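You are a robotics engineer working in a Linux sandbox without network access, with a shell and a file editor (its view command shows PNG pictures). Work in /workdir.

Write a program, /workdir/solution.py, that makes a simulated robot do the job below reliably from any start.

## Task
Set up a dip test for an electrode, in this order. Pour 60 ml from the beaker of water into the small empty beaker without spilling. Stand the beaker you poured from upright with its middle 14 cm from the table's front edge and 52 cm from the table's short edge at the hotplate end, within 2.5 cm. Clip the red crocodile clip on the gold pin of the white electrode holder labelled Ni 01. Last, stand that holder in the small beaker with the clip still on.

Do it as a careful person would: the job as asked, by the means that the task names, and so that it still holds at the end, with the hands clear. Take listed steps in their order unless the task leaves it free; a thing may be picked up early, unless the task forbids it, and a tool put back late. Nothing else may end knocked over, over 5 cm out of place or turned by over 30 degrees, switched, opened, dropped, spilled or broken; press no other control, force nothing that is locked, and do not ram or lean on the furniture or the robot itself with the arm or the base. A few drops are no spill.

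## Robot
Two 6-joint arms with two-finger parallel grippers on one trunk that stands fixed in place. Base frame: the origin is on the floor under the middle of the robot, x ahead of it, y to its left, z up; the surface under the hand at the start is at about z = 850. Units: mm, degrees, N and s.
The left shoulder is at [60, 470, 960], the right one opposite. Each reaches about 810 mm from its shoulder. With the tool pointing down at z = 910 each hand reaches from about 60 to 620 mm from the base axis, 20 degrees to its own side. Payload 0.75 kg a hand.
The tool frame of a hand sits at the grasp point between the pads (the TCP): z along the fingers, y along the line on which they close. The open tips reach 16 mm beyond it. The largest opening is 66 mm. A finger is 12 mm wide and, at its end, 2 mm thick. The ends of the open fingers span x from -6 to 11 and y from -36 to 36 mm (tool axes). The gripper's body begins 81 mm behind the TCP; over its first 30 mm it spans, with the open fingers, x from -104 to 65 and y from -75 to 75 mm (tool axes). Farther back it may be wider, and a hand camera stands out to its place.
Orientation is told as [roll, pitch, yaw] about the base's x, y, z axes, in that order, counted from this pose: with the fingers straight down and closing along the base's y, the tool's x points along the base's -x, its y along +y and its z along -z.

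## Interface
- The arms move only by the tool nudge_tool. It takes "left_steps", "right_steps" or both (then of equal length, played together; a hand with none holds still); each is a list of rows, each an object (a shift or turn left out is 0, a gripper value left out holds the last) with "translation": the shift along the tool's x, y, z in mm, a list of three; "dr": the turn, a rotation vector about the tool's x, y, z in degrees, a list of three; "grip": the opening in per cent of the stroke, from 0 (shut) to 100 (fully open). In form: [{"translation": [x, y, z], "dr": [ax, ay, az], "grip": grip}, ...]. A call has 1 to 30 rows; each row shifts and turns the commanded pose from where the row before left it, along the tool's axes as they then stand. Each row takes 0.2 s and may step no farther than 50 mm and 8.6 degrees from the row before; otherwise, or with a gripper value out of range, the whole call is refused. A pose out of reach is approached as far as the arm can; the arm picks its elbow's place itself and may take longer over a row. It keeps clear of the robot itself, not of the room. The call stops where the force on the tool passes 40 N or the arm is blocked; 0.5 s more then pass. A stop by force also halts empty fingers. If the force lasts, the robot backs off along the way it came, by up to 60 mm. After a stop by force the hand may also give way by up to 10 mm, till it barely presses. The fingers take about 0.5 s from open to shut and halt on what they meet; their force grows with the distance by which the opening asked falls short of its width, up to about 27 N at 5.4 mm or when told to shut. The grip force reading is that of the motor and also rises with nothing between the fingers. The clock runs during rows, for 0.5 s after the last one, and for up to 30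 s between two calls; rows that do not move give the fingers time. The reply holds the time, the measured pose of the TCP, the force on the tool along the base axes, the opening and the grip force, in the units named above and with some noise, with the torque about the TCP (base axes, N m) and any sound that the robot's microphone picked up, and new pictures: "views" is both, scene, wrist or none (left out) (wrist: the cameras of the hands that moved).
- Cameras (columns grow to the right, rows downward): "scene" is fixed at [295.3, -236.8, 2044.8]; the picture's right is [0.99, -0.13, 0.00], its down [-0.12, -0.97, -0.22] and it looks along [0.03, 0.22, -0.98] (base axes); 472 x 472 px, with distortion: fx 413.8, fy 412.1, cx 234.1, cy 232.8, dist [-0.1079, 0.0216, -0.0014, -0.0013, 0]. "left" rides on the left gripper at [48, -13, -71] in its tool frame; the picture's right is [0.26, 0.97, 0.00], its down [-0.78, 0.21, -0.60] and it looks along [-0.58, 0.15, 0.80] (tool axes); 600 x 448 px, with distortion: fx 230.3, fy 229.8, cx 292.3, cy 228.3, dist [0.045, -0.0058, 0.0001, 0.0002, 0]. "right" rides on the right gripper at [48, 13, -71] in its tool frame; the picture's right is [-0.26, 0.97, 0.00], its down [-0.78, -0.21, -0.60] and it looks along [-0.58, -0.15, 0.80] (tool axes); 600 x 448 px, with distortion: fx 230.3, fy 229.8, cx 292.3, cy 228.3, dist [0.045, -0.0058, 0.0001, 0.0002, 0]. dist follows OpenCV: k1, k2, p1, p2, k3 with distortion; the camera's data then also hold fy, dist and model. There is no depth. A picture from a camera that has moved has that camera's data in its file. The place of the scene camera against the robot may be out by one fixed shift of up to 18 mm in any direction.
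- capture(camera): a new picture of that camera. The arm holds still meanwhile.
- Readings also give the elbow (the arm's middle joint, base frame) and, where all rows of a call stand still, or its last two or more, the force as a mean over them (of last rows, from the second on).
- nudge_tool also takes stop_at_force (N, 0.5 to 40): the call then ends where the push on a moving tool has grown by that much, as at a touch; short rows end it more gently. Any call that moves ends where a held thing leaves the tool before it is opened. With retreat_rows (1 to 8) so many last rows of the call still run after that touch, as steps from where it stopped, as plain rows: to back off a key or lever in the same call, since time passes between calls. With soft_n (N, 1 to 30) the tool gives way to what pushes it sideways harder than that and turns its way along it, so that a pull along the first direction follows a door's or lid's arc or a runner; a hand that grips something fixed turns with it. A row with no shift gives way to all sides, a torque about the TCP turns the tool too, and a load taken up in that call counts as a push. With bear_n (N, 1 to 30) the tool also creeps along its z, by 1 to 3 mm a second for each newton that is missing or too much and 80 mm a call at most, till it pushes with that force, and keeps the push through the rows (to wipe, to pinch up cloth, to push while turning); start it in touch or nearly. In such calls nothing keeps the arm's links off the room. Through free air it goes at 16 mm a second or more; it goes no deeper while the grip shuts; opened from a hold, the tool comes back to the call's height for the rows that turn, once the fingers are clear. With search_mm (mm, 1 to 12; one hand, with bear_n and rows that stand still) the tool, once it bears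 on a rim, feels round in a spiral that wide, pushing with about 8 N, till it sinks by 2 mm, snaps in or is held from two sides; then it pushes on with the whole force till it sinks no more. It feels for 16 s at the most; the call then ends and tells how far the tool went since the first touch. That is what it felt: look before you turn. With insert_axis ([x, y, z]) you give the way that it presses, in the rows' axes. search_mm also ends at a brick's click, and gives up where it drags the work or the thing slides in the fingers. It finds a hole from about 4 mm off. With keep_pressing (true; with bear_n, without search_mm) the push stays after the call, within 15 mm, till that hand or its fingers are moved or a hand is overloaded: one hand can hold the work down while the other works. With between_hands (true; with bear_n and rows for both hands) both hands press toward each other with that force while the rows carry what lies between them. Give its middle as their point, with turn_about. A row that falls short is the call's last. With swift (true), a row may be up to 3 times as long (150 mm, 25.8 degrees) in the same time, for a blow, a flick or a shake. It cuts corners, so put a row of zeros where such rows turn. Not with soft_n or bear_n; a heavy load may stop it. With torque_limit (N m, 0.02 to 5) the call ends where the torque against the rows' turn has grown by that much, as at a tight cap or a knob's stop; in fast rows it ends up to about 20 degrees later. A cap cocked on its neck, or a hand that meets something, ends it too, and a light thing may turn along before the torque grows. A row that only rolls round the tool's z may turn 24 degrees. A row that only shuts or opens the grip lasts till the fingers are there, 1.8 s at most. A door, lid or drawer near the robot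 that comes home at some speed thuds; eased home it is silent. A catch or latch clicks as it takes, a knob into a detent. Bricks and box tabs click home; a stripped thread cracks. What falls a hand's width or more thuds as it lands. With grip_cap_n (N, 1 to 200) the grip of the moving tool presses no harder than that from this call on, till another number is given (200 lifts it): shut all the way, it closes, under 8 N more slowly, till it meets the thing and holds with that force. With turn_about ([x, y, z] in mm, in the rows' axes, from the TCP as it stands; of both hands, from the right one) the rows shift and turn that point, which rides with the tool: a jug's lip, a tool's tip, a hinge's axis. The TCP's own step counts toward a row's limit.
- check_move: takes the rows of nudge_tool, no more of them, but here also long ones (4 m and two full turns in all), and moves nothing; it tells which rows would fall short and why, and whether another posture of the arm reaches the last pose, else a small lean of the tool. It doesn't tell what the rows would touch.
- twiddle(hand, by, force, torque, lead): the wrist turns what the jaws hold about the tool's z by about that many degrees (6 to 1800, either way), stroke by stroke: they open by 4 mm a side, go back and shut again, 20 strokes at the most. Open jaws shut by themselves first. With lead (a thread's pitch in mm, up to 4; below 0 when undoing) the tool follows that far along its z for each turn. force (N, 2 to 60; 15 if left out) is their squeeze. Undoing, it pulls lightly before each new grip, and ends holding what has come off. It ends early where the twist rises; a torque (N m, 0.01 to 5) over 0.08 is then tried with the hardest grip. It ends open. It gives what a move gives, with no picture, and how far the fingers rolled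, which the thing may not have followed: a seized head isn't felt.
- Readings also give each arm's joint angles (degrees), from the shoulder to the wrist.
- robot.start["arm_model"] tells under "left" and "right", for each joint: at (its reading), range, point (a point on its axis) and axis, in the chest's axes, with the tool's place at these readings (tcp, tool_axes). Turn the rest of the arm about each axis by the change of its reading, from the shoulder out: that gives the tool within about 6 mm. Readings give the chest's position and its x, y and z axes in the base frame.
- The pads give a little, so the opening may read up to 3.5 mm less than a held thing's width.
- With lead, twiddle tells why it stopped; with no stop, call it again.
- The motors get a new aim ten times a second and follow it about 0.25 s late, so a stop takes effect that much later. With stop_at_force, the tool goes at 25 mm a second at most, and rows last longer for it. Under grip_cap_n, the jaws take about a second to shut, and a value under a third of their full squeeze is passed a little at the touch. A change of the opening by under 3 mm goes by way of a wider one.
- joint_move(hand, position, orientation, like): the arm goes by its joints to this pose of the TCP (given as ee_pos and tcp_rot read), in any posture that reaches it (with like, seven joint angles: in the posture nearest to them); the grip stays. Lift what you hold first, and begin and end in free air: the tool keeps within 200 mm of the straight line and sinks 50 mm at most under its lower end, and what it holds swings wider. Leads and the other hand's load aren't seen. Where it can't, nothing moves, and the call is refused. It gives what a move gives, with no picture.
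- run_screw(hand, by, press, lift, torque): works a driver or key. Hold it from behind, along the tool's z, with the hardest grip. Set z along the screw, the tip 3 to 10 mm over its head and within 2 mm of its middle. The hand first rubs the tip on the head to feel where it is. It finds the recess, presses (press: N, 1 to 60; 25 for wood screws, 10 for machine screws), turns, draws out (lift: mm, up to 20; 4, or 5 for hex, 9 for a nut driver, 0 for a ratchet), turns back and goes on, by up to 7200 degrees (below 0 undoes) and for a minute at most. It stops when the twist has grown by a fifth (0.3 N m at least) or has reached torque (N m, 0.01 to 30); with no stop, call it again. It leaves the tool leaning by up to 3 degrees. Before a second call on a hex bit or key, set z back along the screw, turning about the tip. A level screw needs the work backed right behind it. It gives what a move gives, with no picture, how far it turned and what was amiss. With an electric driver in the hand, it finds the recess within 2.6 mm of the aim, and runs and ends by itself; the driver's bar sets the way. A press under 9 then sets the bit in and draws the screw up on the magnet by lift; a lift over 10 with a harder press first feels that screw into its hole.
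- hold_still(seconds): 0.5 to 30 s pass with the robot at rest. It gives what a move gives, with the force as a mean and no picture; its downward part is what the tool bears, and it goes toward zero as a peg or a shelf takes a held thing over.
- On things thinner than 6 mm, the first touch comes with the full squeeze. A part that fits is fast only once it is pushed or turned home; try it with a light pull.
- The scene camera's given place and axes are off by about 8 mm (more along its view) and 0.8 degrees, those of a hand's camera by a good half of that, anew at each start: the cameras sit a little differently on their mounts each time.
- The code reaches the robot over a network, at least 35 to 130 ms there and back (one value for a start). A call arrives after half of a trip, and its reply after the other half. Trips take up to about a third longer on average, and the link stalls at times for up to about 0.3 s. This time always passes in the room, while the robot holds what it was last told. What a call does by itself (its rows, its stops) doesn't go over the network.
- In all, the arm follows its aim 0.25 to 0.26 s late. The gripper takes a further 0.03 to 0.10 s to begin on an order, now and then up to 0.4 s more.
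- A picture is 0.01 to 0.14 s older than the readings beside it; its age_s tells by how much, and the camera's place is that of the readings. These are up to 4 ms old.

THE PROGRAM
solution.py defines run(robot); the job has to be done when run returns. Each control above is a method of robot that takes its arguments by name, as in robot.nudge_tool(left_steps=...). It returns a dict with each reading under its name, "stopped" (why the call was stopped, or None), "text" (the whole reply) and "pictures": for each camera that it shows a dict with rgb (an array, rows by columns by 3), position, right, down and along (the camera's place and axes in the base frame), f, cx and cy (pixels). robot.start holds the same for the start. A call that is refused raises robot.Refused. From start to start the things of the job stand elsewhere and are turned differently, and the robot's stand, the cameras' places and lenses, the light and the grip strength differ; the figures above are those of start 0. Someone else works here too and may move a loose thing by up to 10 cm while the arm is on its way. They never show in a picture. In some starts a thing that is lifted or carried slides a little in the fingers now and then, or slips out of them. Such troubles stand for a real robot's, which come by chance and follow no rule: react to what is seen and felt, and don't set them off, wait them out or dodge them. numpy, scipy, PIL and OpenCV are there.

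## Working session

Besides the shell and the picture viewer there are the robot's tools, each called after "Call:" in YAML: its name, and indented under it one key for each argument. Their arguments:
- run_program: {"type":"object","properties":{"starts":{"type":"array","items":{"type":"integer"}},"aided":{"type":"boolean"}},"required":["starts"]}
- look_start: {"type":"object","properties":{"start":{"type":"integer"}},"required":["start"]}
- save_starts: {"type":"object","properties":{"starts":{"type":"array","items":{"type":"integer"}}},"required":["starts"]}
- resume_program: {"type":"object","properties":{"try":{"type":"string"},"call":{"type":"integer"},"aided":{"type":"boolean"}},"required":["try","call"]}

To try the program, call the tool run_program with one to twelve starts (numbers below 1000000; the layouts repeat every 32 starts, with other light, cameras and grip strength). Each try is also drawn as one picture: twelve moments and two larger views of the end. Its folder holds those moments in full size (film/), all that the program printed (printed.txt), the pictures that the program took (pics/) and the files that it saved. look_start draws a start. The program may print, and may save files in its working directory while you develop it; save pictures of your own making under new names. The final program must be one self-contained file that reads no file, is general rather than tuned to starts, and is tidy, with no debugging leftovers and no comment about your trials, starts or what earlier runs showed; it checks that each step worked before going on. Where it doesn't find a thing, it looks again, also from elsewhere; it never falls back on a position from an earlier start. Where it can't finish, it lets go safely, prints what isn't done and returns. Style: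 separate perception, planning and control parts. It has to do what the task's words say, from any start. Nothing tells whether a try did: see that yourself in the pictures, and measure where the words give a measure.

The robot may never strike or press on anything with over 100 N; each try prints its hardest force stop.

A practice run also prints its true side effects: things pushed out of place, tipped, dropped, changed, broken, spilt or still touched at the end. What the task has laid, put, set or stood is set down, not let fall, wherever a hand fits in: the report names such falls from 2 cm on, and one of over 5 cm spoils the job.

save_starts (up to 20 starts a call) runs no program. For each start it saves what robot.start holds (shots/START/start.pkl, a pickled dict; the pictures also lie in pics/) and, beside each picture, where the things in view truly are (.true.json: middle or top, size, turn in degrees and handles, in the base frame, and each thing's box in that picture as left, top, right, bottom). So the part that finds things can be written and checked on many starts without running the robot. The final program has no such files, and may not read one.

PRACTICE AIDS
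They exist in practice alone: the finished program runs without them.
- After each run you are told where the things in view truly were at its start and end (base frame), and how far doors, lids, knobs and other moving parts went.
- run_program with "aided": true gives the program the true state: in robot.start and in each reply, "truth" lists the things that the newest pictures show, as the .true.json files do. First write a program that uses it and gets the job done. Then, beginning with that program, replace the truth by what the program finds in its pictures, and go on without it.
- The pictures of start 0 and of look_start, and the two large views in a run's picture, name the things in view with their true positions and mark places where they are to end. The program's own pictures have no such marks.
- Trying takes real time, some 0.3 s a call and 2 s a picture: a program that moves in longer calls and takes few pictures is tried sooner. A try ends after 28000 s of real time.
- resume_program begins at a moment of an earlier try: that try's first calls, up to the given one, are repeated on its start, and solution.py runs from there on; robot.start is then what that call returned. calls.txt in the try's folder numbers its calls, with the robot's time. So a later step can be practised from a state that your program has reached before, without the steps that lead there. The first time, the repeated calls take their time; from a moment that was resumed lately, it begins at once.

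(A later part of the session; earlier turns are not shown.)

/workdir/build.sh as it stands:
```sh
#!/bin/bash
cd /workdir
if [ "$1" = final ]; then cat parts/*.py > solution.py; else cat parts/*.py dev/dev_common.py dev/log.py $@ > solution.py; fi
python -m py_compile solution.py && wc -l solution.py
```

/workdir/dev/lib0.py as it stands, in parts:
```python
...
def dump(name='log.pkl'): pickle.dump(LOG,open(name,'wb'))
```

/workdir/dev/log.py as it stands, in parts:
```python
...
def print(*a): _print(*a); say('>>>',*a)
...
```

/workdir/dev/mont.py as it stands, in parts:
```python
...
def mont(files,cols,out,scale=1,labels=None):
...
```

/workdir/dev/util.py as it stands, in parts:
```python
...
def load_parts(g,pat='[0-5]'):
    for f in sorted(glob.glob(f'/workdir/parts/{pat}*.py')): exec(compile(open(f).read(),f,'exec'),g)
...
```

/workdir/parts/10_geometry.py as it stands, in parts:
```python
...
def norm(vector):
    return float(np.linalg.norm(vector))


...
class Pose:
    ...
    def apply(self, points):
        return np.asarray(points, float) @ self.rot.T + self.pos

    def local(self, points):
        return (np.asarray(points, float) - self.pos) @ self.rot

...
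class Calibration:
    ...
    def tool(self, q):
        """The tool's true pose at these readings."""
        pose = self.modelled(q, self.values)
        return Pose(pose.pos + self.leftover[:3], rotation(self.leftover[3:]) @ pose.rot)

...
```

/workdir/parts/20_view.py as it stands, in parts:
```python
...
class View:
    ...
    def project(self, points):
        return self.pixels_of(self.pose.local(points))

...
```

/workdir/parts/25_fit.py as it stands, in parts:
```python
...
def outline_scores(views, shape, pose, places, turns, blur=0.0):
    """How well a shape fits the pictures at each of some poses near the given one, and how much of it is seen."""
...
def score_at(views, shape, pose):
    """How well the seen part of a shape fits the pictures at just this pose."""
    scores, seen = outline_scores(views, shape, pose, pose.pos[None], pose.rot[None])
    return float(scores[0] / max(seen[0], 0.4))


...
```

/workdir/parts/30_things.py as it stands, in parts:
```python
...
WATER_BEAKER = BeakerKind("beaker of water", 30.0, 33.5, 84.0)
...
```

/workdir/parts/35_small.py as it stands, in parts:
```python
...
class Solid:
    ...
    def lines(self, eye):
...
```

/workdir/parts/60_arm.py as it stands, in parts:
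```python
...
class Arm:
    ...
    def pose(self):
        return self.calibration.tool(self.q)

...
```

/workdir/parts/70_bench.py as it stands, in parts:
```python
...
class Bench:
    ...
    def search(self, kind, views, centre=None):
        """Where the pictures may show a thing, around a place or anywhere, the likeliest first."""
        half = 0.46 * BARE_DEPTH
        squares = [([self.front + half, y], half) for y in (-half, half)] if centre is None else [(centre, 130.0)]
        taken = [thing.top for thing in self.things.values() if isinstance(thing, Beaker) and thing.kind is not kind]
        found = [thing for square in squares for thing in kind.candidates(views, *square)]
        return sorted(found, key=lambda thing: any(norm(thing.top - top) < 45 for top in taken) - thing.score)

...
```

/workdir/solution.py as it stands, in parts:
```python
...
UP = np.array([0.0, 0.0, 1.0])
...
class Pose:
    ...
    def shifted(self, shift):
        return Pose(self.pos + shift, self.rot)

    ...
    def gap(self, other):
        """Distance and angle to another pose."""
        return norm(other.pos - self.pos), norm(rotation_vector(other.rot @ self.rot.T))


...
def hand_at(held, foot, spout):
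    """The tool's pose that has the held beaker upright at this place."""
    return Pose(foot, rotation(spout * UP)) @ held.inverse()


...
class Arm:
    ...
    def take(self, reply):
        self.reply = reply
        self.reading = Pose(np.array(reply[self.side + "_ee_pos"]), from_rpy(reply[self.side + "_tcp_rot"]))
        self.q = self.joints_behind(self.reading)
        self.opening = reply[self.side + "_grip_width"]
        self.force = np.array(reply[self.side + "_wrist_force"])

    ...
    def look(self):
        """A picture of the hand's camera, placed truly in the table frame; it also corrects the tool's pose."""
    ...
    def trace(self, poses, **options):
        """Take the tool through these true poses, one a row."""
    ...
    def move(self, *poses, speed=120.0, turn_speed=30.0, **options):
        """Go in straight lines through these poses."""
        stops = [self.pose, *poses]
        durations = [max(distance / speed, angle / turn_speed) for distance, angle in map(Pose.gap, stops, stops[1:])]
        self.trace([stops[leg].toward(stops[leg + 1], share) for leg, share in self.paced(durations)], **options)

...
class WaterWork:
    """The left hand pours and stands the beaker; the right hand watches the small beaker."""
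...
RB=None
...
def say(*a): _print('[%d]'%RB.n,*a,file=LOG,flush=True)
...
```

View /workdir/view/a.png

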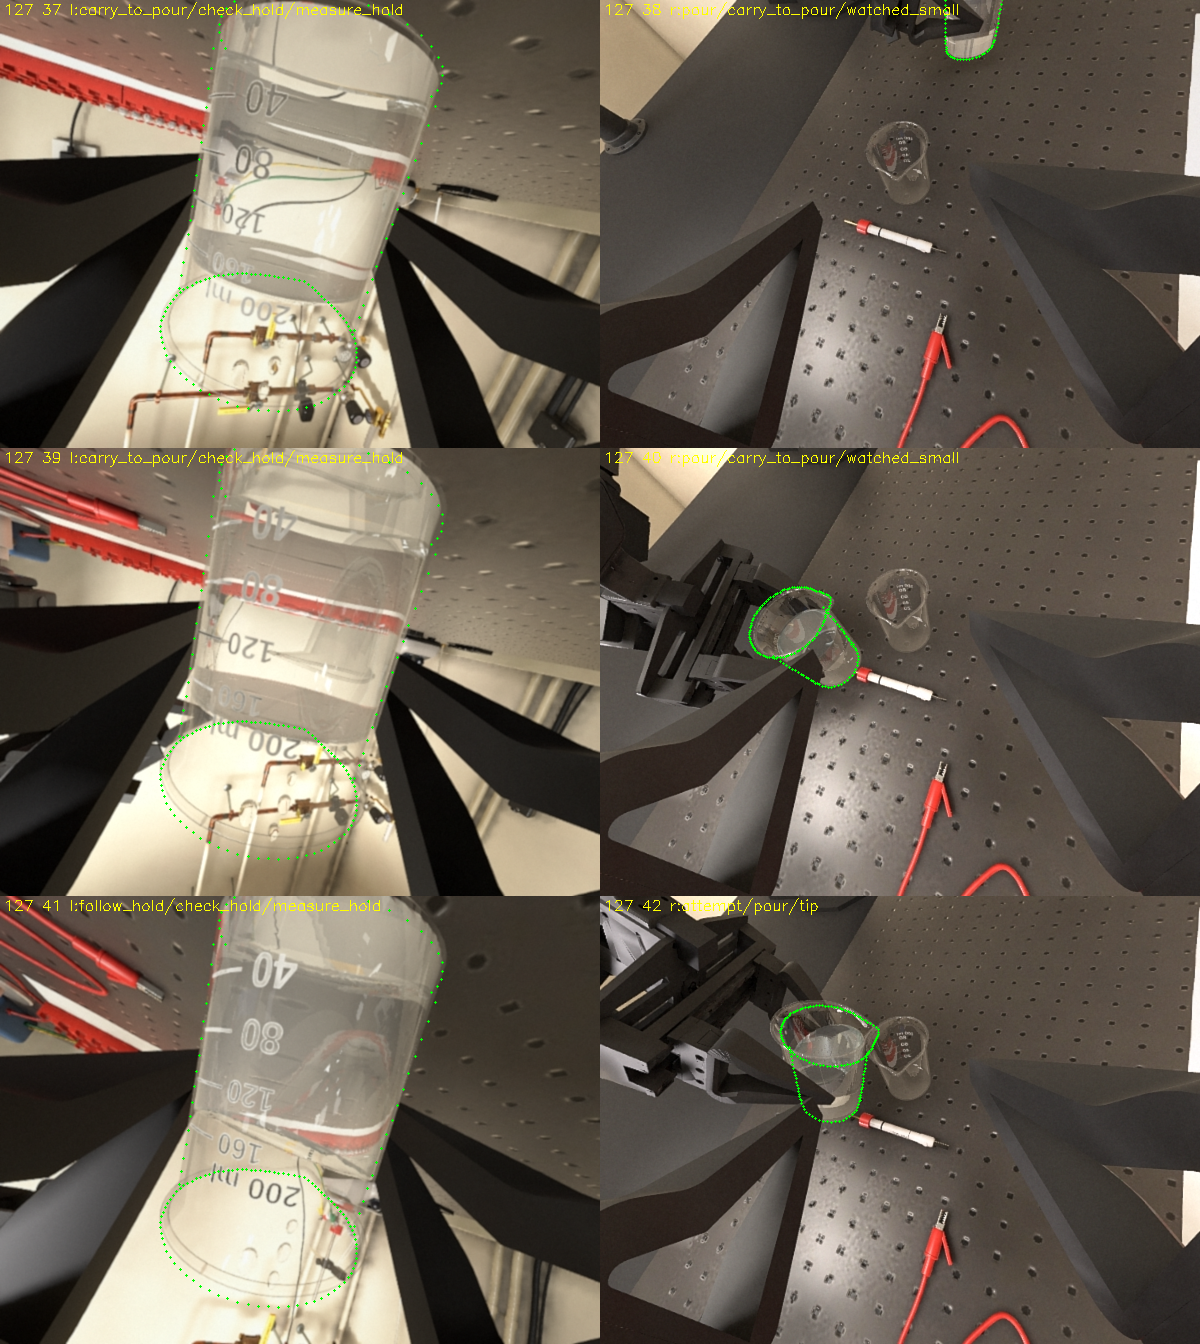

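```bash
cd /workdir && ls runs | sed 's/_.*//' | uniq -c | tail -8; cat > dev/holdset.py <<'E'
# collects own/watcher pairs with a held beaker
import sys; sys.path.insert(0,'/workdir/dev')
from util import *
import os,re
out=[]
for run in sorted(os.listdir('/workdir/runs')):
    if not re.match(sys.argv[1],run) or not os.path.exists(f'/workdir/runs/{run}/views.pkl'): continue
    D=pickle.load(open(f'/workdir/runs/{run}/views.pkl','rb'))
    m=re.search(r'SH \[([^\]]*)\]',open(f'/workdir/runs/{run}/log.txt').read())
    if not m or not D or 'rinse beaker' not in D[0].get('truth',{}): continue
    SH=np.array(m.group(1).split(),float)
    for i,d in enumerate(D):
        if d['tag'].startswith('l:') and d.get('held') is not None:
            w=D[i+1] if i+1<len(D) and D[i+1]['tag'].startswith('r:') and D[i+1]['n']==d['n']+1 else None
            out.append((run,i,SH,d,w))
print(len(out),sum(o[4] is not None for o in out))
pickle.dump(out,open('/workdir/dev/holdset.pkl','wb'))
E
python dev/holdset.py '02[3-5]'
cat >> dev/util.py <<'E'
def mkview(d,g):
    rgb=cv2.imdecode(d['png'],1)
    v=g['View'](dict(rgb=rgb,position=d['pos'],right=d['rot'][:,0],down=d['rot'][:,1],along=d['rot'][:,2],f=d['focal'][0],fy=d['focal'][1],cx=d['centre'][0],cy=d['centre'][1],dist=d['dist']))
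    v.free=np.unpackbits(d['free'])[:v.grey.size].reshape(v.grey.shape).copy(); v.tag=d['tag']; v.d=d; v.anchored=d['anchored']
    v.tool=g['Pose'](*d['tool']) if d['tool'] else None
    return v
def draw(v,shape,pose,col=(0,255,0),im=None):
    im=v.rgb[:,:,::-1].copy() if im is None else im
    for l in shape.lines(pose.local(v.pose.pos)):
        for p in v.project(pose.apply(l.points)): cv2.circle(im,tuple(np.round(p).astype(int)),1,col,-1)
    return im
E
python - <<'E'
import sys; sys.path.insert(0,'/workdir/dev')
from util import *
load_parts(globals())
S=pickle.load(open('/workdir/dev/holdset.pkl','rb'))
for run,i,SH,d,w in S:
    t=d['truth']['rinse beaker']; p=Pose(*d['tool'])@Pose(*d['held'])
    e=p.apply([0,0,42])-np.array(t['centre'])-SH; tilt=math.degrees(math.acos(p.rot[2,2]))
    if norm(e)>3.5 or abs(tilt-t['tilt'])>2: print(run,i,d['tag'].split('/')[0],d['holes'],e.round(1),round(tilt,1),t['tilt'],'foot z %.0f'%(t['centre'][2]-892),w is not None)
E
```

```text
      3 018
      2 019
      4 020
      1 021
      1 022
      1 023
      1 024
     12 025
130 57
025_start100 23 l:carry_to_pour 18 [-0.5 -0.9  1. ] 0.2 3 foot z 20 True
025_start100 25 l:follow_hold 39 [-0.2 -0.7  0.5] 27.4 30 foot z 34 False
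025_start100 31 l:set_down 22 [ 0.5 -1.5 -0.1] 0.1 3 foot z 28 False
025_start100 32 l:clear_hands 22 [-1.  -4.6  5.4] 10.2 3 foot z 28 True
025_start100 48 l:clear_hands 20 [-1.9 -7.2  3.3] 9.9 0 foot z 21 True
025_start100 64 l:set_down 25 [ 0.2 -1.1  1.7] 0.2 3 foot z 25 False
025_start102 41 l:carry_to_pour 24 [ 0.9 -3.5 -0.1] 0.3 5 foot z 19 True
025_start102 43 l:follow_hold 27 [ 0.7 -2.2 -0.4] 27.5 30 foot z 45 False
025_start102 47 l:follow_hold 21 [ 0.6 -1.1 -0.7] 53.8 57 foot z 55 False
025_start102 49 l:set_down 20 [ 0.8 -2.7  0.2] 0.7 6 foot z 24 False
025_start106 35 l:carry_to_pour 14 [-0.8 -4.2  0.1] 1.0 1 foot z 20 True
025_start106 37 l:carry_to_pour 15 [ 0.4 -2.5  0.9] 1.0 5 foot z 15 True
025_start106 39 l:follow_hold 26 [ 0.3 -0.5  1.7] 28.3 33 foot z 38 False
025_start107 45 l:carry_to_pour 29 [ 0.5 -4.3 -0.7] 0.6 0 foot z 18 True
025_start107 54 l:follow_hold 37 [ 1.6 -2.5 -2.2] 55.6 56 foot z 60 False
025_start109 37 l:clear_hands 28 [  7.4   0.2 -20.9] 7.8 0 foot z 19 True
025_start109 52 l:carry_to_pour 34 [-0.2 -0.6 14.8] 0.1 0 foot z 5 True
025_start115 23 l:carry_to_pour 18 [-0.3 -3.5 -0.2] 0.6 6 foot z 21 True
025_start115 37 l:clear_hands 20 [ -0.4  -4.6 -45.9] 4.3 0 foot z 28 True
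025_start116 25 l:carry_to_pour 18 [ 0.  -2.2 -0. ] 0.9 5 foot z 11 True
025_start116 27 l:clear_hands 16 [ 0.  -1.7  1. ] 7.0 5 foot z 12 True
025_start116 41 l:carry_to_pour 17 [ 0.4 -2.1  0.7] 0.2 6 foot z 20 True
025_start116 43 l:follow_hold 23 [ 2.1 -1.8  0.1] 27.1 32 foot z 36 False
025_start116 50 l:clear_hands 15 [  1.6  -4.4 -45.5] 1.9 1 foot z 24 True
025_start116 66 l:set_down 20 [-0.   4.7 28. ] 0.6 1 foot z 0 False
025_start127 22 l:clear_hands 30 [  7.3   1.9 -21. ] 6.4 0 foot z 20 True
025_start127 39 l:carry_to_pour 19 [ 0.2 -2.2  3.5] 0.6 3 foot z 10 True
025_start127 41 l:follow_hold 20 [ 1.2 -0.1  3.4] 26.8 24 foot z 24 False
025_start127 45 l:follow_hold 39 [2.4 2.4 2.5] 54.1 51 foot z 52 False
025_start127 51 l:clear_hands 17 [ -2.   -2.  -49.4] 3.9 1 foot z 28 True
025_start127 86 l:clear_hands 16 [  0.6  -6.2 -51.4] 1.5 0 foot z 20 True
025_start127 102 l:set_down 22 [ 0.9  4.9 25.9] 1.0 2 foot z 3 False
025_start127 103 l:clear_hands 17 [ 1.3  5.6 12.4] 1.8 0 foot z 0 True
025_start127 105 l:clear_hands 21 [ 0.7  7.1 13.3] 0.7 0 foot z 0 True
025_start127 107 l:clear_hands 19 [ 1.9  5.6 11.1] 1.9 0 foot z 0 True
025_start96 29 l:carry_to_pour 0 [ 2.4 -0.8 19.8] 0.0 0 foot z 0 True
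025_start96 31 l:carry_to_pour 0 [ 3.  -1.1 19.2] 0.1 0 foot z 0 False
025_start96 32 l:clear_hands 0 [ 3.1  4.1 56. ] 0.8 0 foot z 0 True
025_start96 52 l:follow_hold 22 [-0.3 -0.4 -1. ] 53.5 56 foot z 58 False
025_start97 21 l:carry_to_pour 26 [-1.2  0.  24.3] 0.3 0 foot z 0 False
025_start97 36 l:carry_to_pour 30 [ 1.5 -2.7  0.1] 0.8 3 foot z 23 True
025_start97 38 l:follow_hold 40 [ 1.4 -2.1 -0. ] 26.9 31 foot z 38 False
025_start97 42 l:follow_hold 55 [ 1.1 -1.4 -0.8] 54.2 58 foot z 56 False
025_start97 44 l:set_down 29 [ 1.3 -2.4  0.1] 0.4 4 foot z 25 False
025_start97 45 l:set_down 21 [ 0.7 -4.2 -0.2] 0.4 2 foot z 21 False
```

```bash
cd /workdir && cat > dev/t22.py <<'E'
import sys; sys.path.insert(0,'/workdir/dev')
from util import *
load_parts(globals())
S=pickle.load(open('/workdir/dev/holdset.pkl','rb'))
def fit(views, shape, pose, freedoms, reach, frame=None, count=2, last=0.3):
    step = reach / count
    while True:
        about = frame or pose
        motions = step * (np.indices([2 * count + 1] * len(freedoms)).reshape(len(freedoms), -1).T - count) @ freedoms
        turns = Rotation.from_rotvec(motions[:, 3:] @ about.rot.T, degrees=True).as_matrix()
        places = about.apply(motions[:, :3]) + turns @ (pose.pos - about.pos)
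        scores, seen = outline_scores(views, shape, pose, places, turns @ pose.rot, step)
        best = np.argmax(scores)
        pose = Pose(places[best], turns[best] @ pose.rot)
        if step < last: return pose, float(scores[best] / max(seen[best], 0.4)), seen[best]
        count = min(count, 2); step /= 2
F4=np.array([[1,0,0,0,0,0],[0,.6,0,0,0,0],[0,0,1,0,0,0],[0,0,0,0,1.5,0]])
def rep(p,t,SH):
    e=p.apply([0,0,42])-np.array(t['centre'])-SH; return '%5.1f %5.1f'%(norm(e),math.degrees(math.acos(p.rot[2,2]))-t['tilt'])
for run,i,SH,d,w in S:
    if w is None or 'clear' in d['tag']: continue
    t=d['truth']['rinse beaker']; tool=Pose(*d['tool']); p=tool@Pose(*d['held'])
    v,w=mkview(d,globals()),mkview(w,globals())
    s='%s %3d t%d d%3.0f| %s %.2f %.2f'%(run[9:].rjust(3),i,t['tilt'],norm(w.pose.pos-p.pos),rep(p,t,SH),score_at([v],WATER_BEAKER,p),score_at([w],WATER_BEAKER,p))
    for vs in ([v],[w],[v,w]):
        q,sc,seen=fit(vs,WATER_BEAKER,p,F4,4.5,tool,3)
        s+=' | %s %.2f (%.2f)'%(rep(q,t,SH),sc,seen)
    print(s,flush=True)
E
time python dev/t22.py
```

```text
  9  21 t0 d368|   2.1   0.4 0.20 0.32 |   2.4   1.8 0.29 (0.94) |   1.7   0.2 0.38 (1.00) |   1.8   1.0 0.33 (0.96)
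  9  23 t0 d304|   1.5   0.4 0.14 0.41 |   1.8   2.3 0.27 (0.94) |   3.7   1.1 0.50 (0.82) |   1.5   1.2 0.37 (0.88)
  9  21 t0 d368|   2.1   0.4 0.20 0.32 |   2.4   1.8 0.29 (0.94) |   1.7   0.2 0.38 (1.00) |   1.8   1.0 0.33 (0.96)
  9  23 t0 d304|   1.5   0.4 0.14 0.41 |   1.8   2.3 0.27 (0.94) |   3.7   1.1 0.50 (0.82) |   1.5   1.2 0.37 (0.88)
100  21 t1 d389|   1.9  -0.6 0.14 0.43 |   2.2   1.1 0.33 (0.92) |   1.9  -0.6 0.46 (0.76) |   3.9  -0.8 0.32 (0.83)
100  23 t3 d305|   1.5  -2.8 0.20 0.32 |   1.9   0.3 0.26 (0.93) |   1.1   2.6 0.36 (0.83) |   1.7   0.3 0.30 (0.86)
102  21 t0 d422|   0.8   0.2 0.11 0.47 |   3.0   2.4 0.24 (0.92) |   3.9   0.5 0.51 (1.00) |   2.6   0.7 0.37 (0.96)
102  23 t0 d311|   2.0   0.5 0.04 0.42 |   1.7   3.0 0.21 (0.92) |   0.7   0.9 0.45 (1.00) |   1.5   0.2 0.30 (0.96)
102  37 t0 d318|   1.9   0.2 0.06 0.41 |   2.1   0.1 0.19 (0.92) |   1.9   1.4 0.49 (1.00) |   2.0   0.8 0.34 (0.96)
102  39 t0 d325|   1.7   0.2 0.07 0.39 |   2.8   2.1 0.23 (0.92) |   0.9   0.2 0.46 (1.00) |   2.6   0.7 0.33 (0.96)
102  41 t5 d326|   3.6  -4.7 0.25 0.26 |   2.0   0.2 0.27 (0.92) |   1.6   1.1 0.47 (1.00) |   2.2   0.8 0.35 (0.96)
106  33 t1 d394|   2.2   0.0 0.15 0.34 |   5.8   1.6 0.23 (0.93) |   2.5   3.7 0.42 (1.00) |   3.9   3.7 0.31 (0.96)
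106  35 t1 d294|   4.2   0.0 0.17 0.26 |   3.6   8.8 0.24 (0.92) |   1.1  -0.4 0.48 (0.72) |   2.7   0.1 0.33 (0.81)
106  37 t5 d295|   2.7  -4.0 0.23 0.25 |   2.3  -2.7 0.25 (0.92) |   1.1   1.2 0.47 (0.82) |   1.5  -1.0 0.31 (0.87)
107  41 t0 d389|   1.4   0.5 0.10 0.36 |   4.3   0.2 0.24 (0.92) |   2.1   1.3 0.42 (1.00) |   3.9   4.4 0.29 (0.96)
107  43 t0 d310|   0.6   0.1 0.07 0.47 |   2.3   2.0 0.27 (0.92) |   1.3   3.6 0.46 (0.99) |   1.5   3.2 0.33 (0.91)
107  45 t0 d315|   4.3   0.6 0.25 0.26 |   4.8   1.0 0.27 (0.92) |   1.0   1.0 0.49 (0.97) |   2.0   0.6 0.37 (0.94)
109  52 t0 d371|  14.8   0.1 0.00 0.01 |  16.6   6.3 0.09 (0.94) |  11.8   4.4 0.06 (0.85) |  12.2   2.1 0.04 (0.88)
109  66 t0 d457|   0.6   0.2 0.12 0.29 |   3.4   0.5 0.25 (0.92) |   5.0   0.7 0.32 (0.93) |   2.0   0.7 0.28 (0.93)
109  68 t0 d313|   2.0   0.1 0.13 0.27 |   2.7   2.6 0.26 (0.92) |   2.6   0.4 0.32 (0.85) |   0.9   0.1 0.27 (0.88)
109  70 t1 d315|   3.2  -0.5 0.27 0.16 |   3.4   0.2 0.28 (0.92) |   3.4  -0.3 0.31 (0.88) |   2.0   0.2 0.27 (0.90)
112  21 t0 d407|   1.6   0.4 0.20 0.35 |   1.0   0.7 0.31 (0.92) |   4.2   1.5 0.40 (0.33) |   1.3   0.1 0.35 (0.62)
112  23 t1 d270|   1.5  -0.3 0.17 0.37 |   3.4   2.3 0.31 (0.92) |   0.7  -0.8 0.49 (0.98) |   1.1  -0.3 0.42 (0.95)
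115  21 t0 d360|   1.3   0.4 0.13 0.32 |   2.2   4.8 0.28 (0.92) |   1.6   0.4 0.41 (1.00) |   1.5   2.0 0.32 (0.96)
115  23 t6 d302|   3.5  -5.4 0.14 0.16 |   4.5  -3.9 0.29 (0.92) |   6.4   3.9 0.47 (0.68) |   2.3   0.8 0.31 (0.80)
115  25 t1 d303|   1.9  -0.8 0.18 0.41 |   2.6   2.3 0.22 (0.92) |   1.7   0.2 0.47 (0.70) |   1.9   0.9 0.29 (0.82)
116  21 t0 d451|   1.8   0.3 0.11 0.39 |   1.3   2.1 0.23 (0.92) |   7.0   1.0 0.40 (0.26) |   1.9   2.4 0.31 (0.59)
116  23 t0 d304|   1.5   0.2 0.11 0.39 |   2.3   2.1 0.26 (0.93) |   1.9   0.7 0.51 (1.00) |   2.0   0.2 0.37 (0.97)
116  25 t5 d307|   2.2  -4.1 0.18 0.30 |   2.0   1.0 0.27 (0.93) |   2.1   1.3 0.53 (1.00) |   1.9   0.5 0.37 (0.96)
116  39 t0 d307|   1.9   0.2 0.07 0.43 |   0.9   3.4 0.21 (0.92) |   0.7   1.4 0.50 (0.88) |   0.7   0.8 0.33 (0.90)
116  41 t6 d311|   2.2  -5.8 0.21 0.27 |   1.2  -3.7 0.27 (0.92) |   1.2   0.8 0.48 (0.88) |   0.5  -0.6 0.34 (0.90)
119  21 t0 d300|   0.9   0.4 0.14 0.44 |   2.3   0.5 0.23 (0.92) |   1.4   2.7 0.44 (0.64) |   2.5   1.5 0.30 (0.78)
119  23 t0 d254|   1.6   0.8 0.22 0.43 |   1.5   2.6 0.30 (0.92) |   0.8   0.9 0.58 (0.68) |   0.7   0.5 0.41 (0.80)
127  37 t0 d401|   2.4   0.2 0.11 0.34 |   2.5   1.6 0.22 (0.92) |   6.8   0.4 0.36 (0.28) |   2.7   0.2 0.28 (0.60)
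127  39 t3 d271|   4.1  -2.4 0.12 0.29 |   2.9   0.1 0.24 (0.86) |   1.9  -1.0 0.46 (0.90) |   3.8  -0.8 0.31 (0.90)
 96  29 t0 d340|  20.0   0.0 -0.01 0.05 |  15.9   1.4 0.11 (0.95) |  22.4   4.2 0.17 (1.00) |  22.5   3.4 0.10 (0.95)
 96  44 t0 d317|   2.1   0.2 0.06 0.44 |   2.1   1.8 0.26 (0.92) |   1.6   1.0 0.48 (1.00) |   1.6   0.4 0.35 (0.96)
 96  46 t2 d318|   2.7  -1.9 0.27 0.42 |   2.5  -1.7 0.27 (0.92) |   0.9  -0.1 0.47 (1.00) |   2.4  -1.5 0.35 (0.96)
 97  34 t0 d291|   1.1   0.1 0.09 0.44 |   2.1   1.7 0.23 (0.92) |   0.5   1.1 0.48 (0.95) |   1.4   1.1 0.32 (0.93)
 97  36 t3 d318|   3.0  -2.2 0.23 0.29 |   2.5  -1.1 0.29 (0.92) |   0.4   2.0 0.48 (1.00) |   2.0   1.1 0.36 (0.96)
real	0m11.769s
user	0m11.570s
sys	0m0.554s
```

```bash
cd /workdir && cat > dev/t23.py <<'E'
import sys; sys.path.insert(0,'/workdir/dev')
from util import *; from mont import mont
load_parts(globals())
S=pickle.load(open('/workdir/dev/holdset.pkl','rb'))
ims=[];labs=[]
for run,i,SH,d,w in S:
    if (run[9:],i) in [('102',23),('116',39),('97',34),('96',44)]:
        tool=Pose(*d['tool']); p=tool@Pose(*d['held']); v=mkview(d,globals())
        im=cv2.resize(v.rgb[:,:,::-1],None,fx=1.7,fy=1.7,interpolation=cv2.INTER_CUBIC)
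        for l in WATER_BEAKER.lines(p.local(v.pose.pos)):
            for q in v.project(p.apply(l.points))[::2]: cv2.circle(im,tuple(np.round((q+.5)*1.7-.5).astype(int)),1,(0,255,0),-1)
        ims.append(im[:,220:820]); labs.append(run+' %d'%i)
        print(p.local(v.pose.pos))
mont(ims,2,'/workdir/view/a.png',1.0,labs)
E
python dev/t23.py
```

```text
[-32.31 -77.85  29.18]
[-47.98 -63.93  28.23]
[-49.81 -67.55  29.55]
[-77.54 -39.13  32.66]
```

View /workdir/view/a.png

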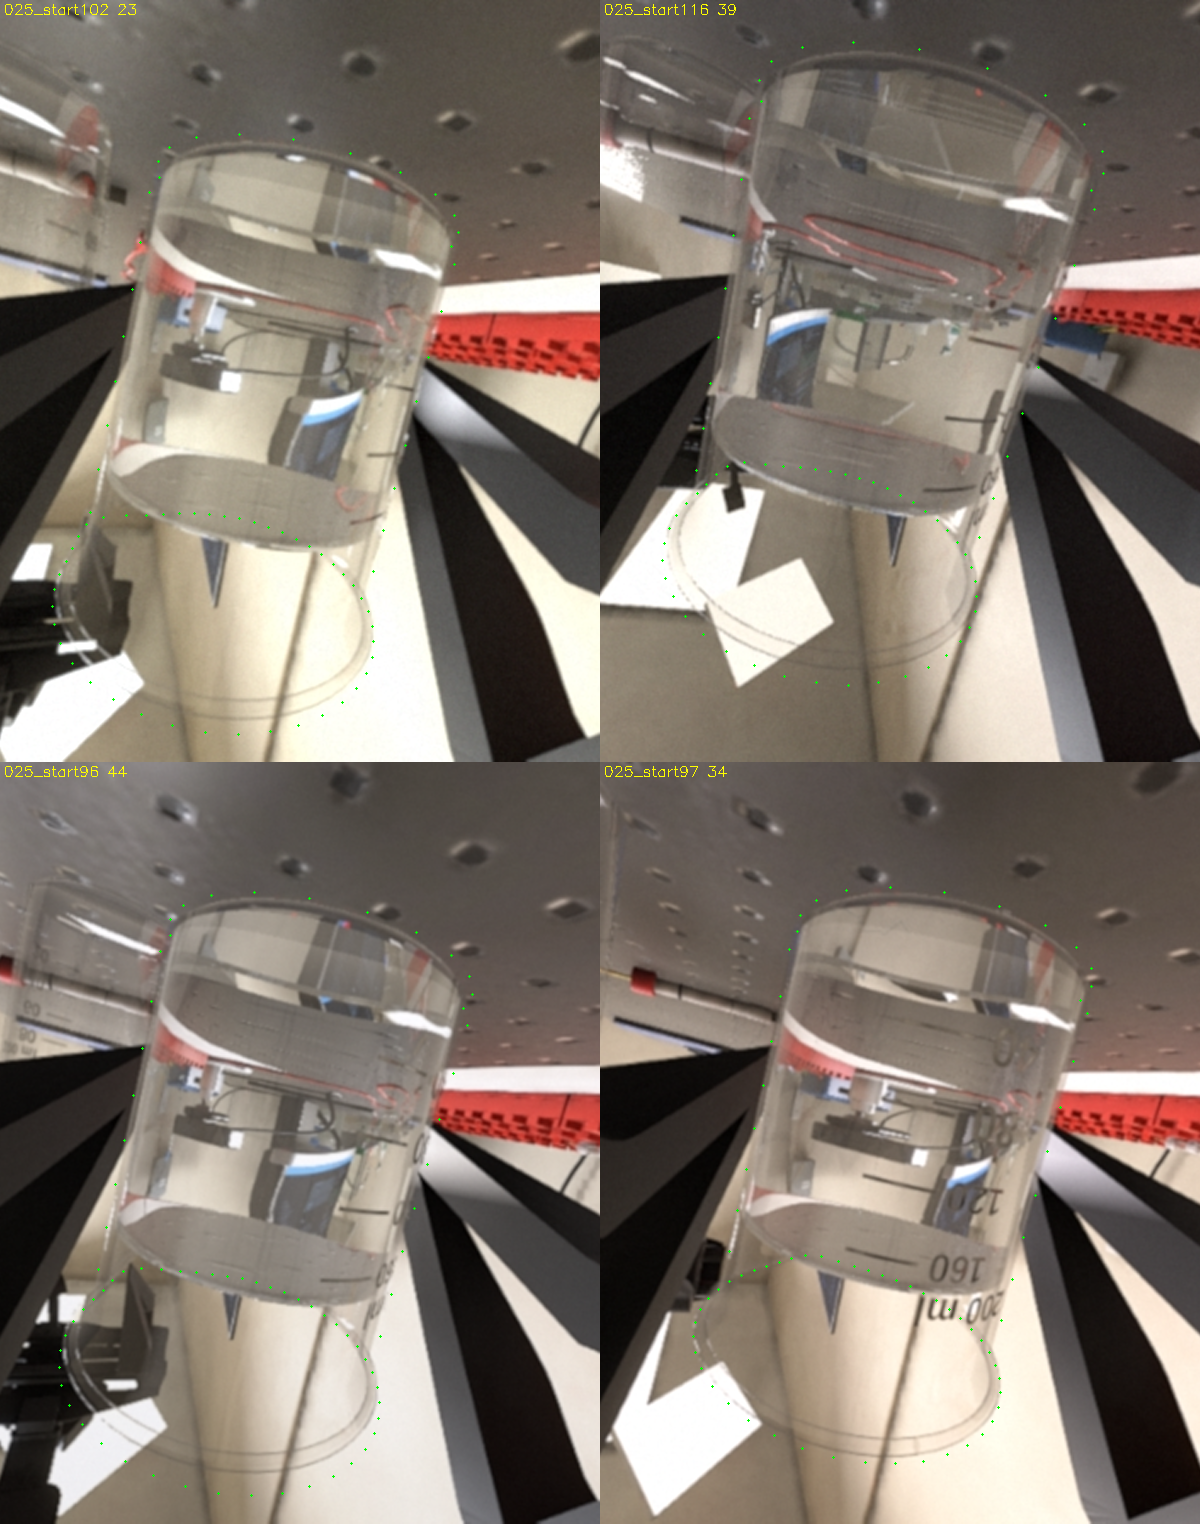

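```bash
cd /workdir && for s in 96 97 100 102 106 107 109 112 115 116 119; do echo "== $s $(grep -h "water small" runs/025_start$s/log.txt | tail -1 | cut -c1-60) | $(grep -h "water beaker" runs/025_start$s/log.txt | awk '{printf "%s ",$7}')"; done; python - <<'E'
import pickle
D=pickle.load(open('/workdir/runs/025_start119/views.pkl','rb'))
for k,t in D[-1]['truth'].items(): print(k,t)
E
ls runs/025_start119; cat runs/025_start119/calls.txt | sed -n 50,85p | cut -c1-150
```

```text
== 96 [128]   water small beaker v51 59.7 tilt 56 | 148.2 148.5 148.7 87.4 89.7 
== 97 [115]   water small beaker v41 70.0 tilt 58 | 150.1 149.4 80.7 
== 100 [156]   water small beaker v55 64.9 tilt 0 | 148.4 84.9 85.6 85.3 85.9 84.9 
== 102 [124]   water small beaker v46 65.3 tilt 57 | 149.0 148.6 84.9 85.9 
== 106 [121]   water small beaker v42 59.6 tilt 55 | 149.3 147.3 88.5 89.4 
== 107 [142]   water small beaker v53 61.2 tilt 56 | 148.8 148.8 148.3 86.8 87.9 
== 109 [212]   water small beaker v78 64.0 tilt 57 | 149.1 149.4 149.5 149.6 84.4 
== 112 [72]   water small beaker v31 64.3 tilt 56 | 149.6 85.8 85.0 
== 115 [101]   water small beaker v44 61.4 tilt 0 | 150.1 86.7 86.6 85.4 85.8 
== 116 [141]   water small beaker v57 55.9 tilt 0 | 148.0 148.8 92.8 93.4 93.3 
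== 119 [77]   water small beaker v31 63.5 tilt 56 | 148.2 85.6 86.0 
rinse beaker {'name': 'rinse beaker', 'centre': [382.0, 131.0, 892.0], 'size': [67.0, 65.0, 84.0], 'yaw': -149.0, 'tilt': 0, 'foot_top_z': [850.0, 934.0]}
small beaker {'name': 'small beaker', 'centre': [324.0, -25.0, 886.0], 'size': [56.0, 54.0, 71.0], 'yaw': 141.0, 'tilt': 0, 'foot_top_z': [850.0, 921.0]}
optical table front edge {'name': 'optical table front edge', 'top': [375.0, 30.0, 850.0], 'size': [1120.0, 250.0], 'yaw': -90.0}
red crocodile clip {'name': 'red crocodile clip', 'centre': [319.0, -73.0, 971.0], 'size': [23.0, 11.0, 52.0], 'yaw': 179.0, 'tilt': 30, 'foot_top_z': [945.0, 996.0]}
electrode holder {'name': 'electrode holder', 'centre': [324.0, -36.0, 907.0], 'size': [15.0, 15.0, 118.0], 'yaw': -159.0, 'tilt': 30, 'foot_top_z': [851.0, 963.0]}
red lead {'name': 'red lead', 'centre': [539.0, -314.0, 866.0], 'corners': [[826.0, -393.0, 863.0], [325.0, -85.0, 992.0], [298.0, -247.0, 852.0], [620.0, -555.0, 852.0]], 'top_z': 1009.0}
notebook {'name': 'notebook', 'centre': [380.0, -695.0, 856.0], 'size': [155.0, 210.0, 13.0], 'yaw': -94.0, 'tilt': 0, 'foot_top_z': [850.0, 863.0]}
medium stir bar {'name': 'medium stir bar', 'centre': [584.0, -635.0, 858.0], 'size': [25.0, 7.0, 7.0], 'yaw': -96.0, 'tilt': 0, 'foot_top_z': [854.0, 861.0]}
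long stir bar {'name': 'long stir bar', 'centre': [600.0, -635.0, 858.0], 'size': [30.0, 7.0, 7.0], 'yaw': -88.0, 'tilt': 0, 'foot_top_z': [854.0, 861.0]}
glass dish {'name': 'glass dish', 'centre': [600.0, -635.0, 856.0], 'size': [70.0, 70.0, 12.0], 'yaw': -90.0, 'tilt': 0, 'foot_top_z': [850.0, 862.0]}
heat knob {'name': 'heat knob', 'centre': [761.0, 403.0, 922.0], 'handles': [[760.0, 403.0, 924.0]], 'moves': 'turns', 'axis': [0.57, 0.0, -0.82], 'pivot': [766.0, 403.0, 915.0], 'now': 0.0, 'shut_open': [0.0, 280.0]}
stirring speed knob {'name': 'stirring speed knob', 'centre': [761.0, 357.0, 922.0], 'handles': [[760.0, 357.0, 924.0]], 'moves': 'turns', 'axis': [0.57, 0.0, -0.82], 'pivot': [766.0, 357.0, 915.0], 'now': 0.0, 'shut_open': [0.0, 280.0]}
green crocodile clip {'name': 'green crocodile clip', 'centre': [864.0, 328.0, 998.0], 'size': [29.0, 23.0, 49.0], 'yaw': -90.0, 'tilt': 0, 'foot_top_z': [973.0, 1023.0]}
hotplate stirrer {'name': 'hotplate stirrer', 'centre': [855.0, 380.0, 1051.0], 'size': [154.0, 232.0, 402.0], 'yaw': -90.0, 'tilt': 0, 'foot_top_z': [850.0, 1252.0]}
cell stand {'name': 'cell stand', 'centre': [897.0, 383.0, 953.0], 'size': [133.0, 134.0, 20.0], 'yaw': -90.0, 'tilt': 0, 'foot_top_z': [943.0, 963.0]}
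paper strip {'name': 'paper strip', 'centre': [698.0, -68.0, 850.0], 'corners': [[727.0, -340.0, 850.0], [726.0, 204.0, 850.0], [668.0, 204.0, 850.0], [669.0, -340.0, 850.0]], 'top_z': 851.0, 'own_corners': [[668.0, 204.0, 850.0], [669.0, -340.0, 850.0], [727.0, -340.0, 850.0], [726.0, 204.0, 850.0]], 'lies_open': 1.0}
webcam {'name': 'webcam', 'centre': [739.0, -398.0, 909.0], 'size': [76.0, 88.0, 118.0], 'yaw': -90.0, 'tilt': 0, 'foot_top_z': [850.0, 968.0]}
potentiostat power button {'name': 'potentiostat power button', 'centre': [839.0, -443.0, 904.0], 'handles': [[839.0, -443.0, 906.0]], 'moves': 'slides', 'axis': [0.0, 0.0, -1.0], 'now': -0.0, 'shut_open': [0.0, 2.0]}
short stir bar {'name': 'short stir bar', 'centre': [616.0, -635.0, 858.0], 'size': [20.0, 7.0, 7.0], 'yaw': -80.0, 'tilt': 0, 'foot_top_z': [854.0, 861.0]}
calls.txt
film
film.png
log.txt
pics
printed.txt
rec.pkl
solution.py
views.pkl
50 106.0 s nudge_tool
51 108.4 s nudge_tool
52 109.9 s nudge_tool
53 110.7 s nudge_tool
54 112.6 s nudge_tool
55 113.4 s nudge_tool
56 113.5 s capture
57 113.7 s capture
58 117.2 s nudge_tool
59 117.3 s capture
60 117.6 s capture
61 121.4 s nudge_tool
62 121.5 s capture
63 122.5 s nudge_tool
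64 123.3 s nudge_tool
65 124.1 s nudge_tool
66 124.9 s nudge_tool
67 127.0 s hold_still
68 127.1 s capture
69 130.7 s nudge_tool
70 133.8 s hold_still
71 133.9 s capture
72 134.4 s capture
73 134.7 s capture
74 136.3 s nudge_tool
75 139.4 s hold_still
76 139.5 s capture
77 139.8 s capture
78 140.1 s capture
79 144.1 s nudge_tool
80 144.2 s capture
81 144.5 s capture
82 147.6 s nudge_tool
83 147.7 s capture
84 149.5 s nudge_tool
85 150.3 s nudge_tool
```

```bash
cd /workdir && cat > dev/e13.py <<'E'
REPLAY=('025_start119',83)
class Done(BaseException): pass
def _lower(self,place,spout):
    arm=self.arm
    down = hand_at(arm.held, place, spout)
    for rep in range(2):
        start=arm.pose; play=arm.play.copy()
        say('start above by %.1f'%(start.pos[2]-down.pos[2]),play.T)
        for step in np.arange(3,start.pos[2]-down.pos[2]+12,3):
            arm.trace([start.shifted(-step*UP)]); arm.play=play.copy()
            say('aim %.1f is %.1f lag %.1f'%(start.pos[2]-step-down.pos[2],arm.pose.pos[2]-down.pos[2],arm.pose.pos[2]-start.pos[2]+step),(arm.pose.pos-start.pos)[:2],'%.1f'%arm.pose.gap(start)[1],arm.force,arm.opening)
        arm.move(start.shifted(-8*UP),speed=25); arm.look()
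    start=arm.pose
    r=arm.robot.nudge_tool(left_steps=[{}]*10,bear_n=4,insert_axis=(arm.reading.rot.T@-UP).tolist()); arm.take(r)
    say(r['text']); say(arm.pose.pos-down.pos,arm.pose.gap(start),arm.force)
    arm.look()
    say(RB.truth['rinse beaker'])
    raise Done
WaterWork.lower=_lower
_r2=run
def run(robot):
    try: _r2(robot)
    except Done: pass
E
./build.sh dev/e13.py; diff <(head -2211 runs/025_start119/solution.py) <(head -2211 solution.py) | head
```

```text
2334 solution.py
```

Call:
resume_program:
  try: "025_start119"
  call: 83
  aided: true

```text
start 119: the program ran to its end; ended at 193 s after 28 calls; force stops 0; side effects: rinse beaker is still touched; picture: runs/026_start119/film.png
truly, at the start (base frame, mm): rinse beaker middle [428.0, 68.0, 892.0], turned 173.0 degrees; small beaker middle [324.0, -25.0, 886.0], turned 141.0 degrees; optical table front edge top [375.0, 30.0, 850.0], turned -90.0 degrees; red crocodile clip middle [521.0, -221.0, 855.0], turned 0.0 degrees; electrode holder middle [441.0, -140.0, 856.0], turned -90.0 degrees
truly, at the end (base frame, mm): rinse beaker middle [389.0, 123.0, 896.0], turned -149.0 degrees; small beaker middle [324.0, -25.0, 886.0], turned 141.0 degrees; optical table front edge top [375.0, 30.0, 850.0], turned -90.0 degrees; red crocodile clip middle [521.0, -221.0, 855.0], turned 0.0 degrees; electrode holder middle [441.0, -140.0, 856.0], turned -90.0 degrees; paper strip middle [698.0, -68.0, 850.0], its own corners [[668.0, 204.0, 850.0], [669.0, -340.0, 850.0], [727.0, -340.0, 850.0], [726.0, 204.0, 850.0]], 100% lying open; stirring speed knob middle [761.0, 357.0, 922.0], turned to 0.0 degrees (shut 0.0, open 280.0)
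truly, parts that move: heat knob turns from 0 (shut) to 280 (open) degrees: 0 at the start, 0 to 0 on the way, 0 at the end; stirring speed knob turns from 0 (shut) to 280 (open) degrees: 0 at the start, 0 to 0 on the way, 0 at the end
------ live from here
calls 111 views 39
```

```bash
cd /workdir && awk -F'[][]' '$2>=83 || !/^\[/' runs/026_start119/log.txt | cut -c1-220 | tail -55
```

```text
[83] >>> ------ live from here
[83]   hold set_down/check_hold/measure_hold v35 holes 30 0.17 err [ 0.2 -1.6 -1.7] tilt 1.0/0 az -150/-149.0 
[83] start above by 24.4 [[-0.2  0.5 -0.2 -0.6 -0.8  0.3]
 [ 0.2  2.8  0.7 -0.4 -0.2  0.3]]
[84] aim 21.4 is 20.7 lag -0.7 [-2.   1.9] 0.5 [-6.6  2.4  2.7] 59.4
[85] aim 18.4 is 19.9 lag 1.6 [ 0.1 -1.1] 0.3 [-11.1   6.8   2.6] 59.4
[86] aim 15.4 is 16.9 lag 1.6 [-1.1  0.2] 0.3 [ 2.  -1.8  4. ] 59.4
[87] aim 12.4 is 13.3 lag 0.9 [0.9 0.5] 0.3 [-11.5   6.1   2.5] 59.4
[88] aim 9.4 is 10.3 lag 1.0 [ 1.2 -0. ] 0.3 [ 2.2 -0.8  3.5] 59.4
[89] aim 6.4 is 7.5 lag 1.1 [ 0.3 -0.5] 0.1 [-0.8  1.4  3.8] 59.4
[90] aim 3.4 is 4.3 lag 1.0 [ 0.6 -0.4] 0.2 [0.5 0.4 4. ] 59.4
[91] aim 0.4 is 1.6 lag 1.2 [ 0.7 -0.6] 0.3 [ 3.9 -0.8  3.7] 59.4
[92] aim -2.6 is -0.6 lag 2.1 [ 0.9 -0.7] 0.3 [ 2.5 -0.4  5.4] 59.4
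[93] aim -5.6 is -0.7 lag 5.0 [ 1.3 -0.9] 0.6 [ 1.6 -1.1  7.4] 59.4
[94] aim -8.6 is -0.8 lag 7.8 [ 1.5 -1.3] 0.9 [ 2.2 -1.9  9.2] 59.4
[95] aim -11.6 is -0.9 lag 10.7 [ 1.7 -1.4] 1.2 [-5.2  1.8 11.6] 59.4
[97] start above by 19.9 [[-0.1  0.5 -0.2 -0.6 -0.8  0.2]
 [ 0.2  2.6  0.7 -0.3 -0.2  0.3]]
[98] aim 16.9 is 17.9 lag 1.0 [ 0.5 -0.2] 0.4 [ 1.8 -1.3  4. ] 59.4
[99] aim 13.9 is 13.9 lag 0.0 [ 0.8 -0.3] 0.3 [ 2.7 -1.   3.9] 59.4
[100] aim 10.9 is 11.7 lag 0.8 [ 0.8 -0.4] 0.3 [ 3.4 -1.   4.1] 59.4
[101] aim 7.9 is 9.7 lag 1.8 [-0.1 -0.1] 0.3 [ 1.6 -1.7  4.4] 59.4
[102] aim 4.9 is 7.4 lag 2.5 [ 0.2 -0.2] 0.3 [ 2.2 -0.9  4. ] 59.4
[103] aim 1.9 is 5.1 lag 3.2 [-0.1 -0.7] 0.4 [4.1 0.  4. ] 59.4
[104] aim -1.1 is 0.9 lag 2.0 [0.3 0.3] 0.2 [ 0.5 -1.3  4. ] 59.4
[105] aim -4.1 is -0.9 lag 3.2 [1.1 0.3] 0.4 [-0.1  1.1  5.3] 59.4
[106] aim -7.1 is -1.1 lag 6.0 [ 0.  -0.5] 0.7 [-5.   3.7  8.4] 59.4
[107] aim -10.1 is -1.0 lag 9.1 [ 1.2 -1.1] 1.0 [0.6 2.2 8.9] 59.4
[110] t: 193.2
left_ee_pos: [378.3, 118.0, 887.2]
left_tcp_rot: [5.6, -59.9, -97.1]
left_wrist_force: [-0.7, 1.8, 4.0]
left_mean force: [-1.25, 1.64, -0.62]
left_moment: [-0.18, 0.15, -0.32]
left_grip_width: 59.4
left_grasp_force: 25.7
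left_joint angles: [29.2, 22.7, 0.0, 116.4, 88.9, 49.6, -134.2]
left_elbow: [209.0, 386.9, 1213.9]
right_ee_pos: [328.4, -84.8, 1001.2]
right_tcp_rot: [-0.4, -27.6, 91.6]
right_wrist_force: [-0.7, -1.0, 0.8]
right_mean force: [-0.25, -0.45, 0.17]
right_moment: [-0.03, -0.01, -0.01]
right_grip_width: 66.0
right_grasp_force: 0.1
right_joint angles: [47.4, 9.0, 0.0, 94.3, 22.0, 57.9, -52.8]
right_elbow: [131.9, -392.0, 1247.1]
left joints allow a turn about the tool's z of: [40.0, -310.0]
chest position: [-0.1, -0.0, 959.9]
chest axes: [[1.0, 0.0, 0.0], [0.0, 1.0, 0.0], [0.0, 0.0, 1.0]]
[110] [ 9.  -7.1  4.1] (12.816567774492514, 2.4202747766773354) [-0.7  1.8  4. ]
[111] {'name': 'rinse beaker', 'centre': [389.0, 123.0, 896.0], 'size': [67.0, 65.0, 84.0], 'yaw': -149.0, 'tilt': 3, 'foot_top_z': [852.0, 941.0]}
[111] >>> calls 111 views 39
```

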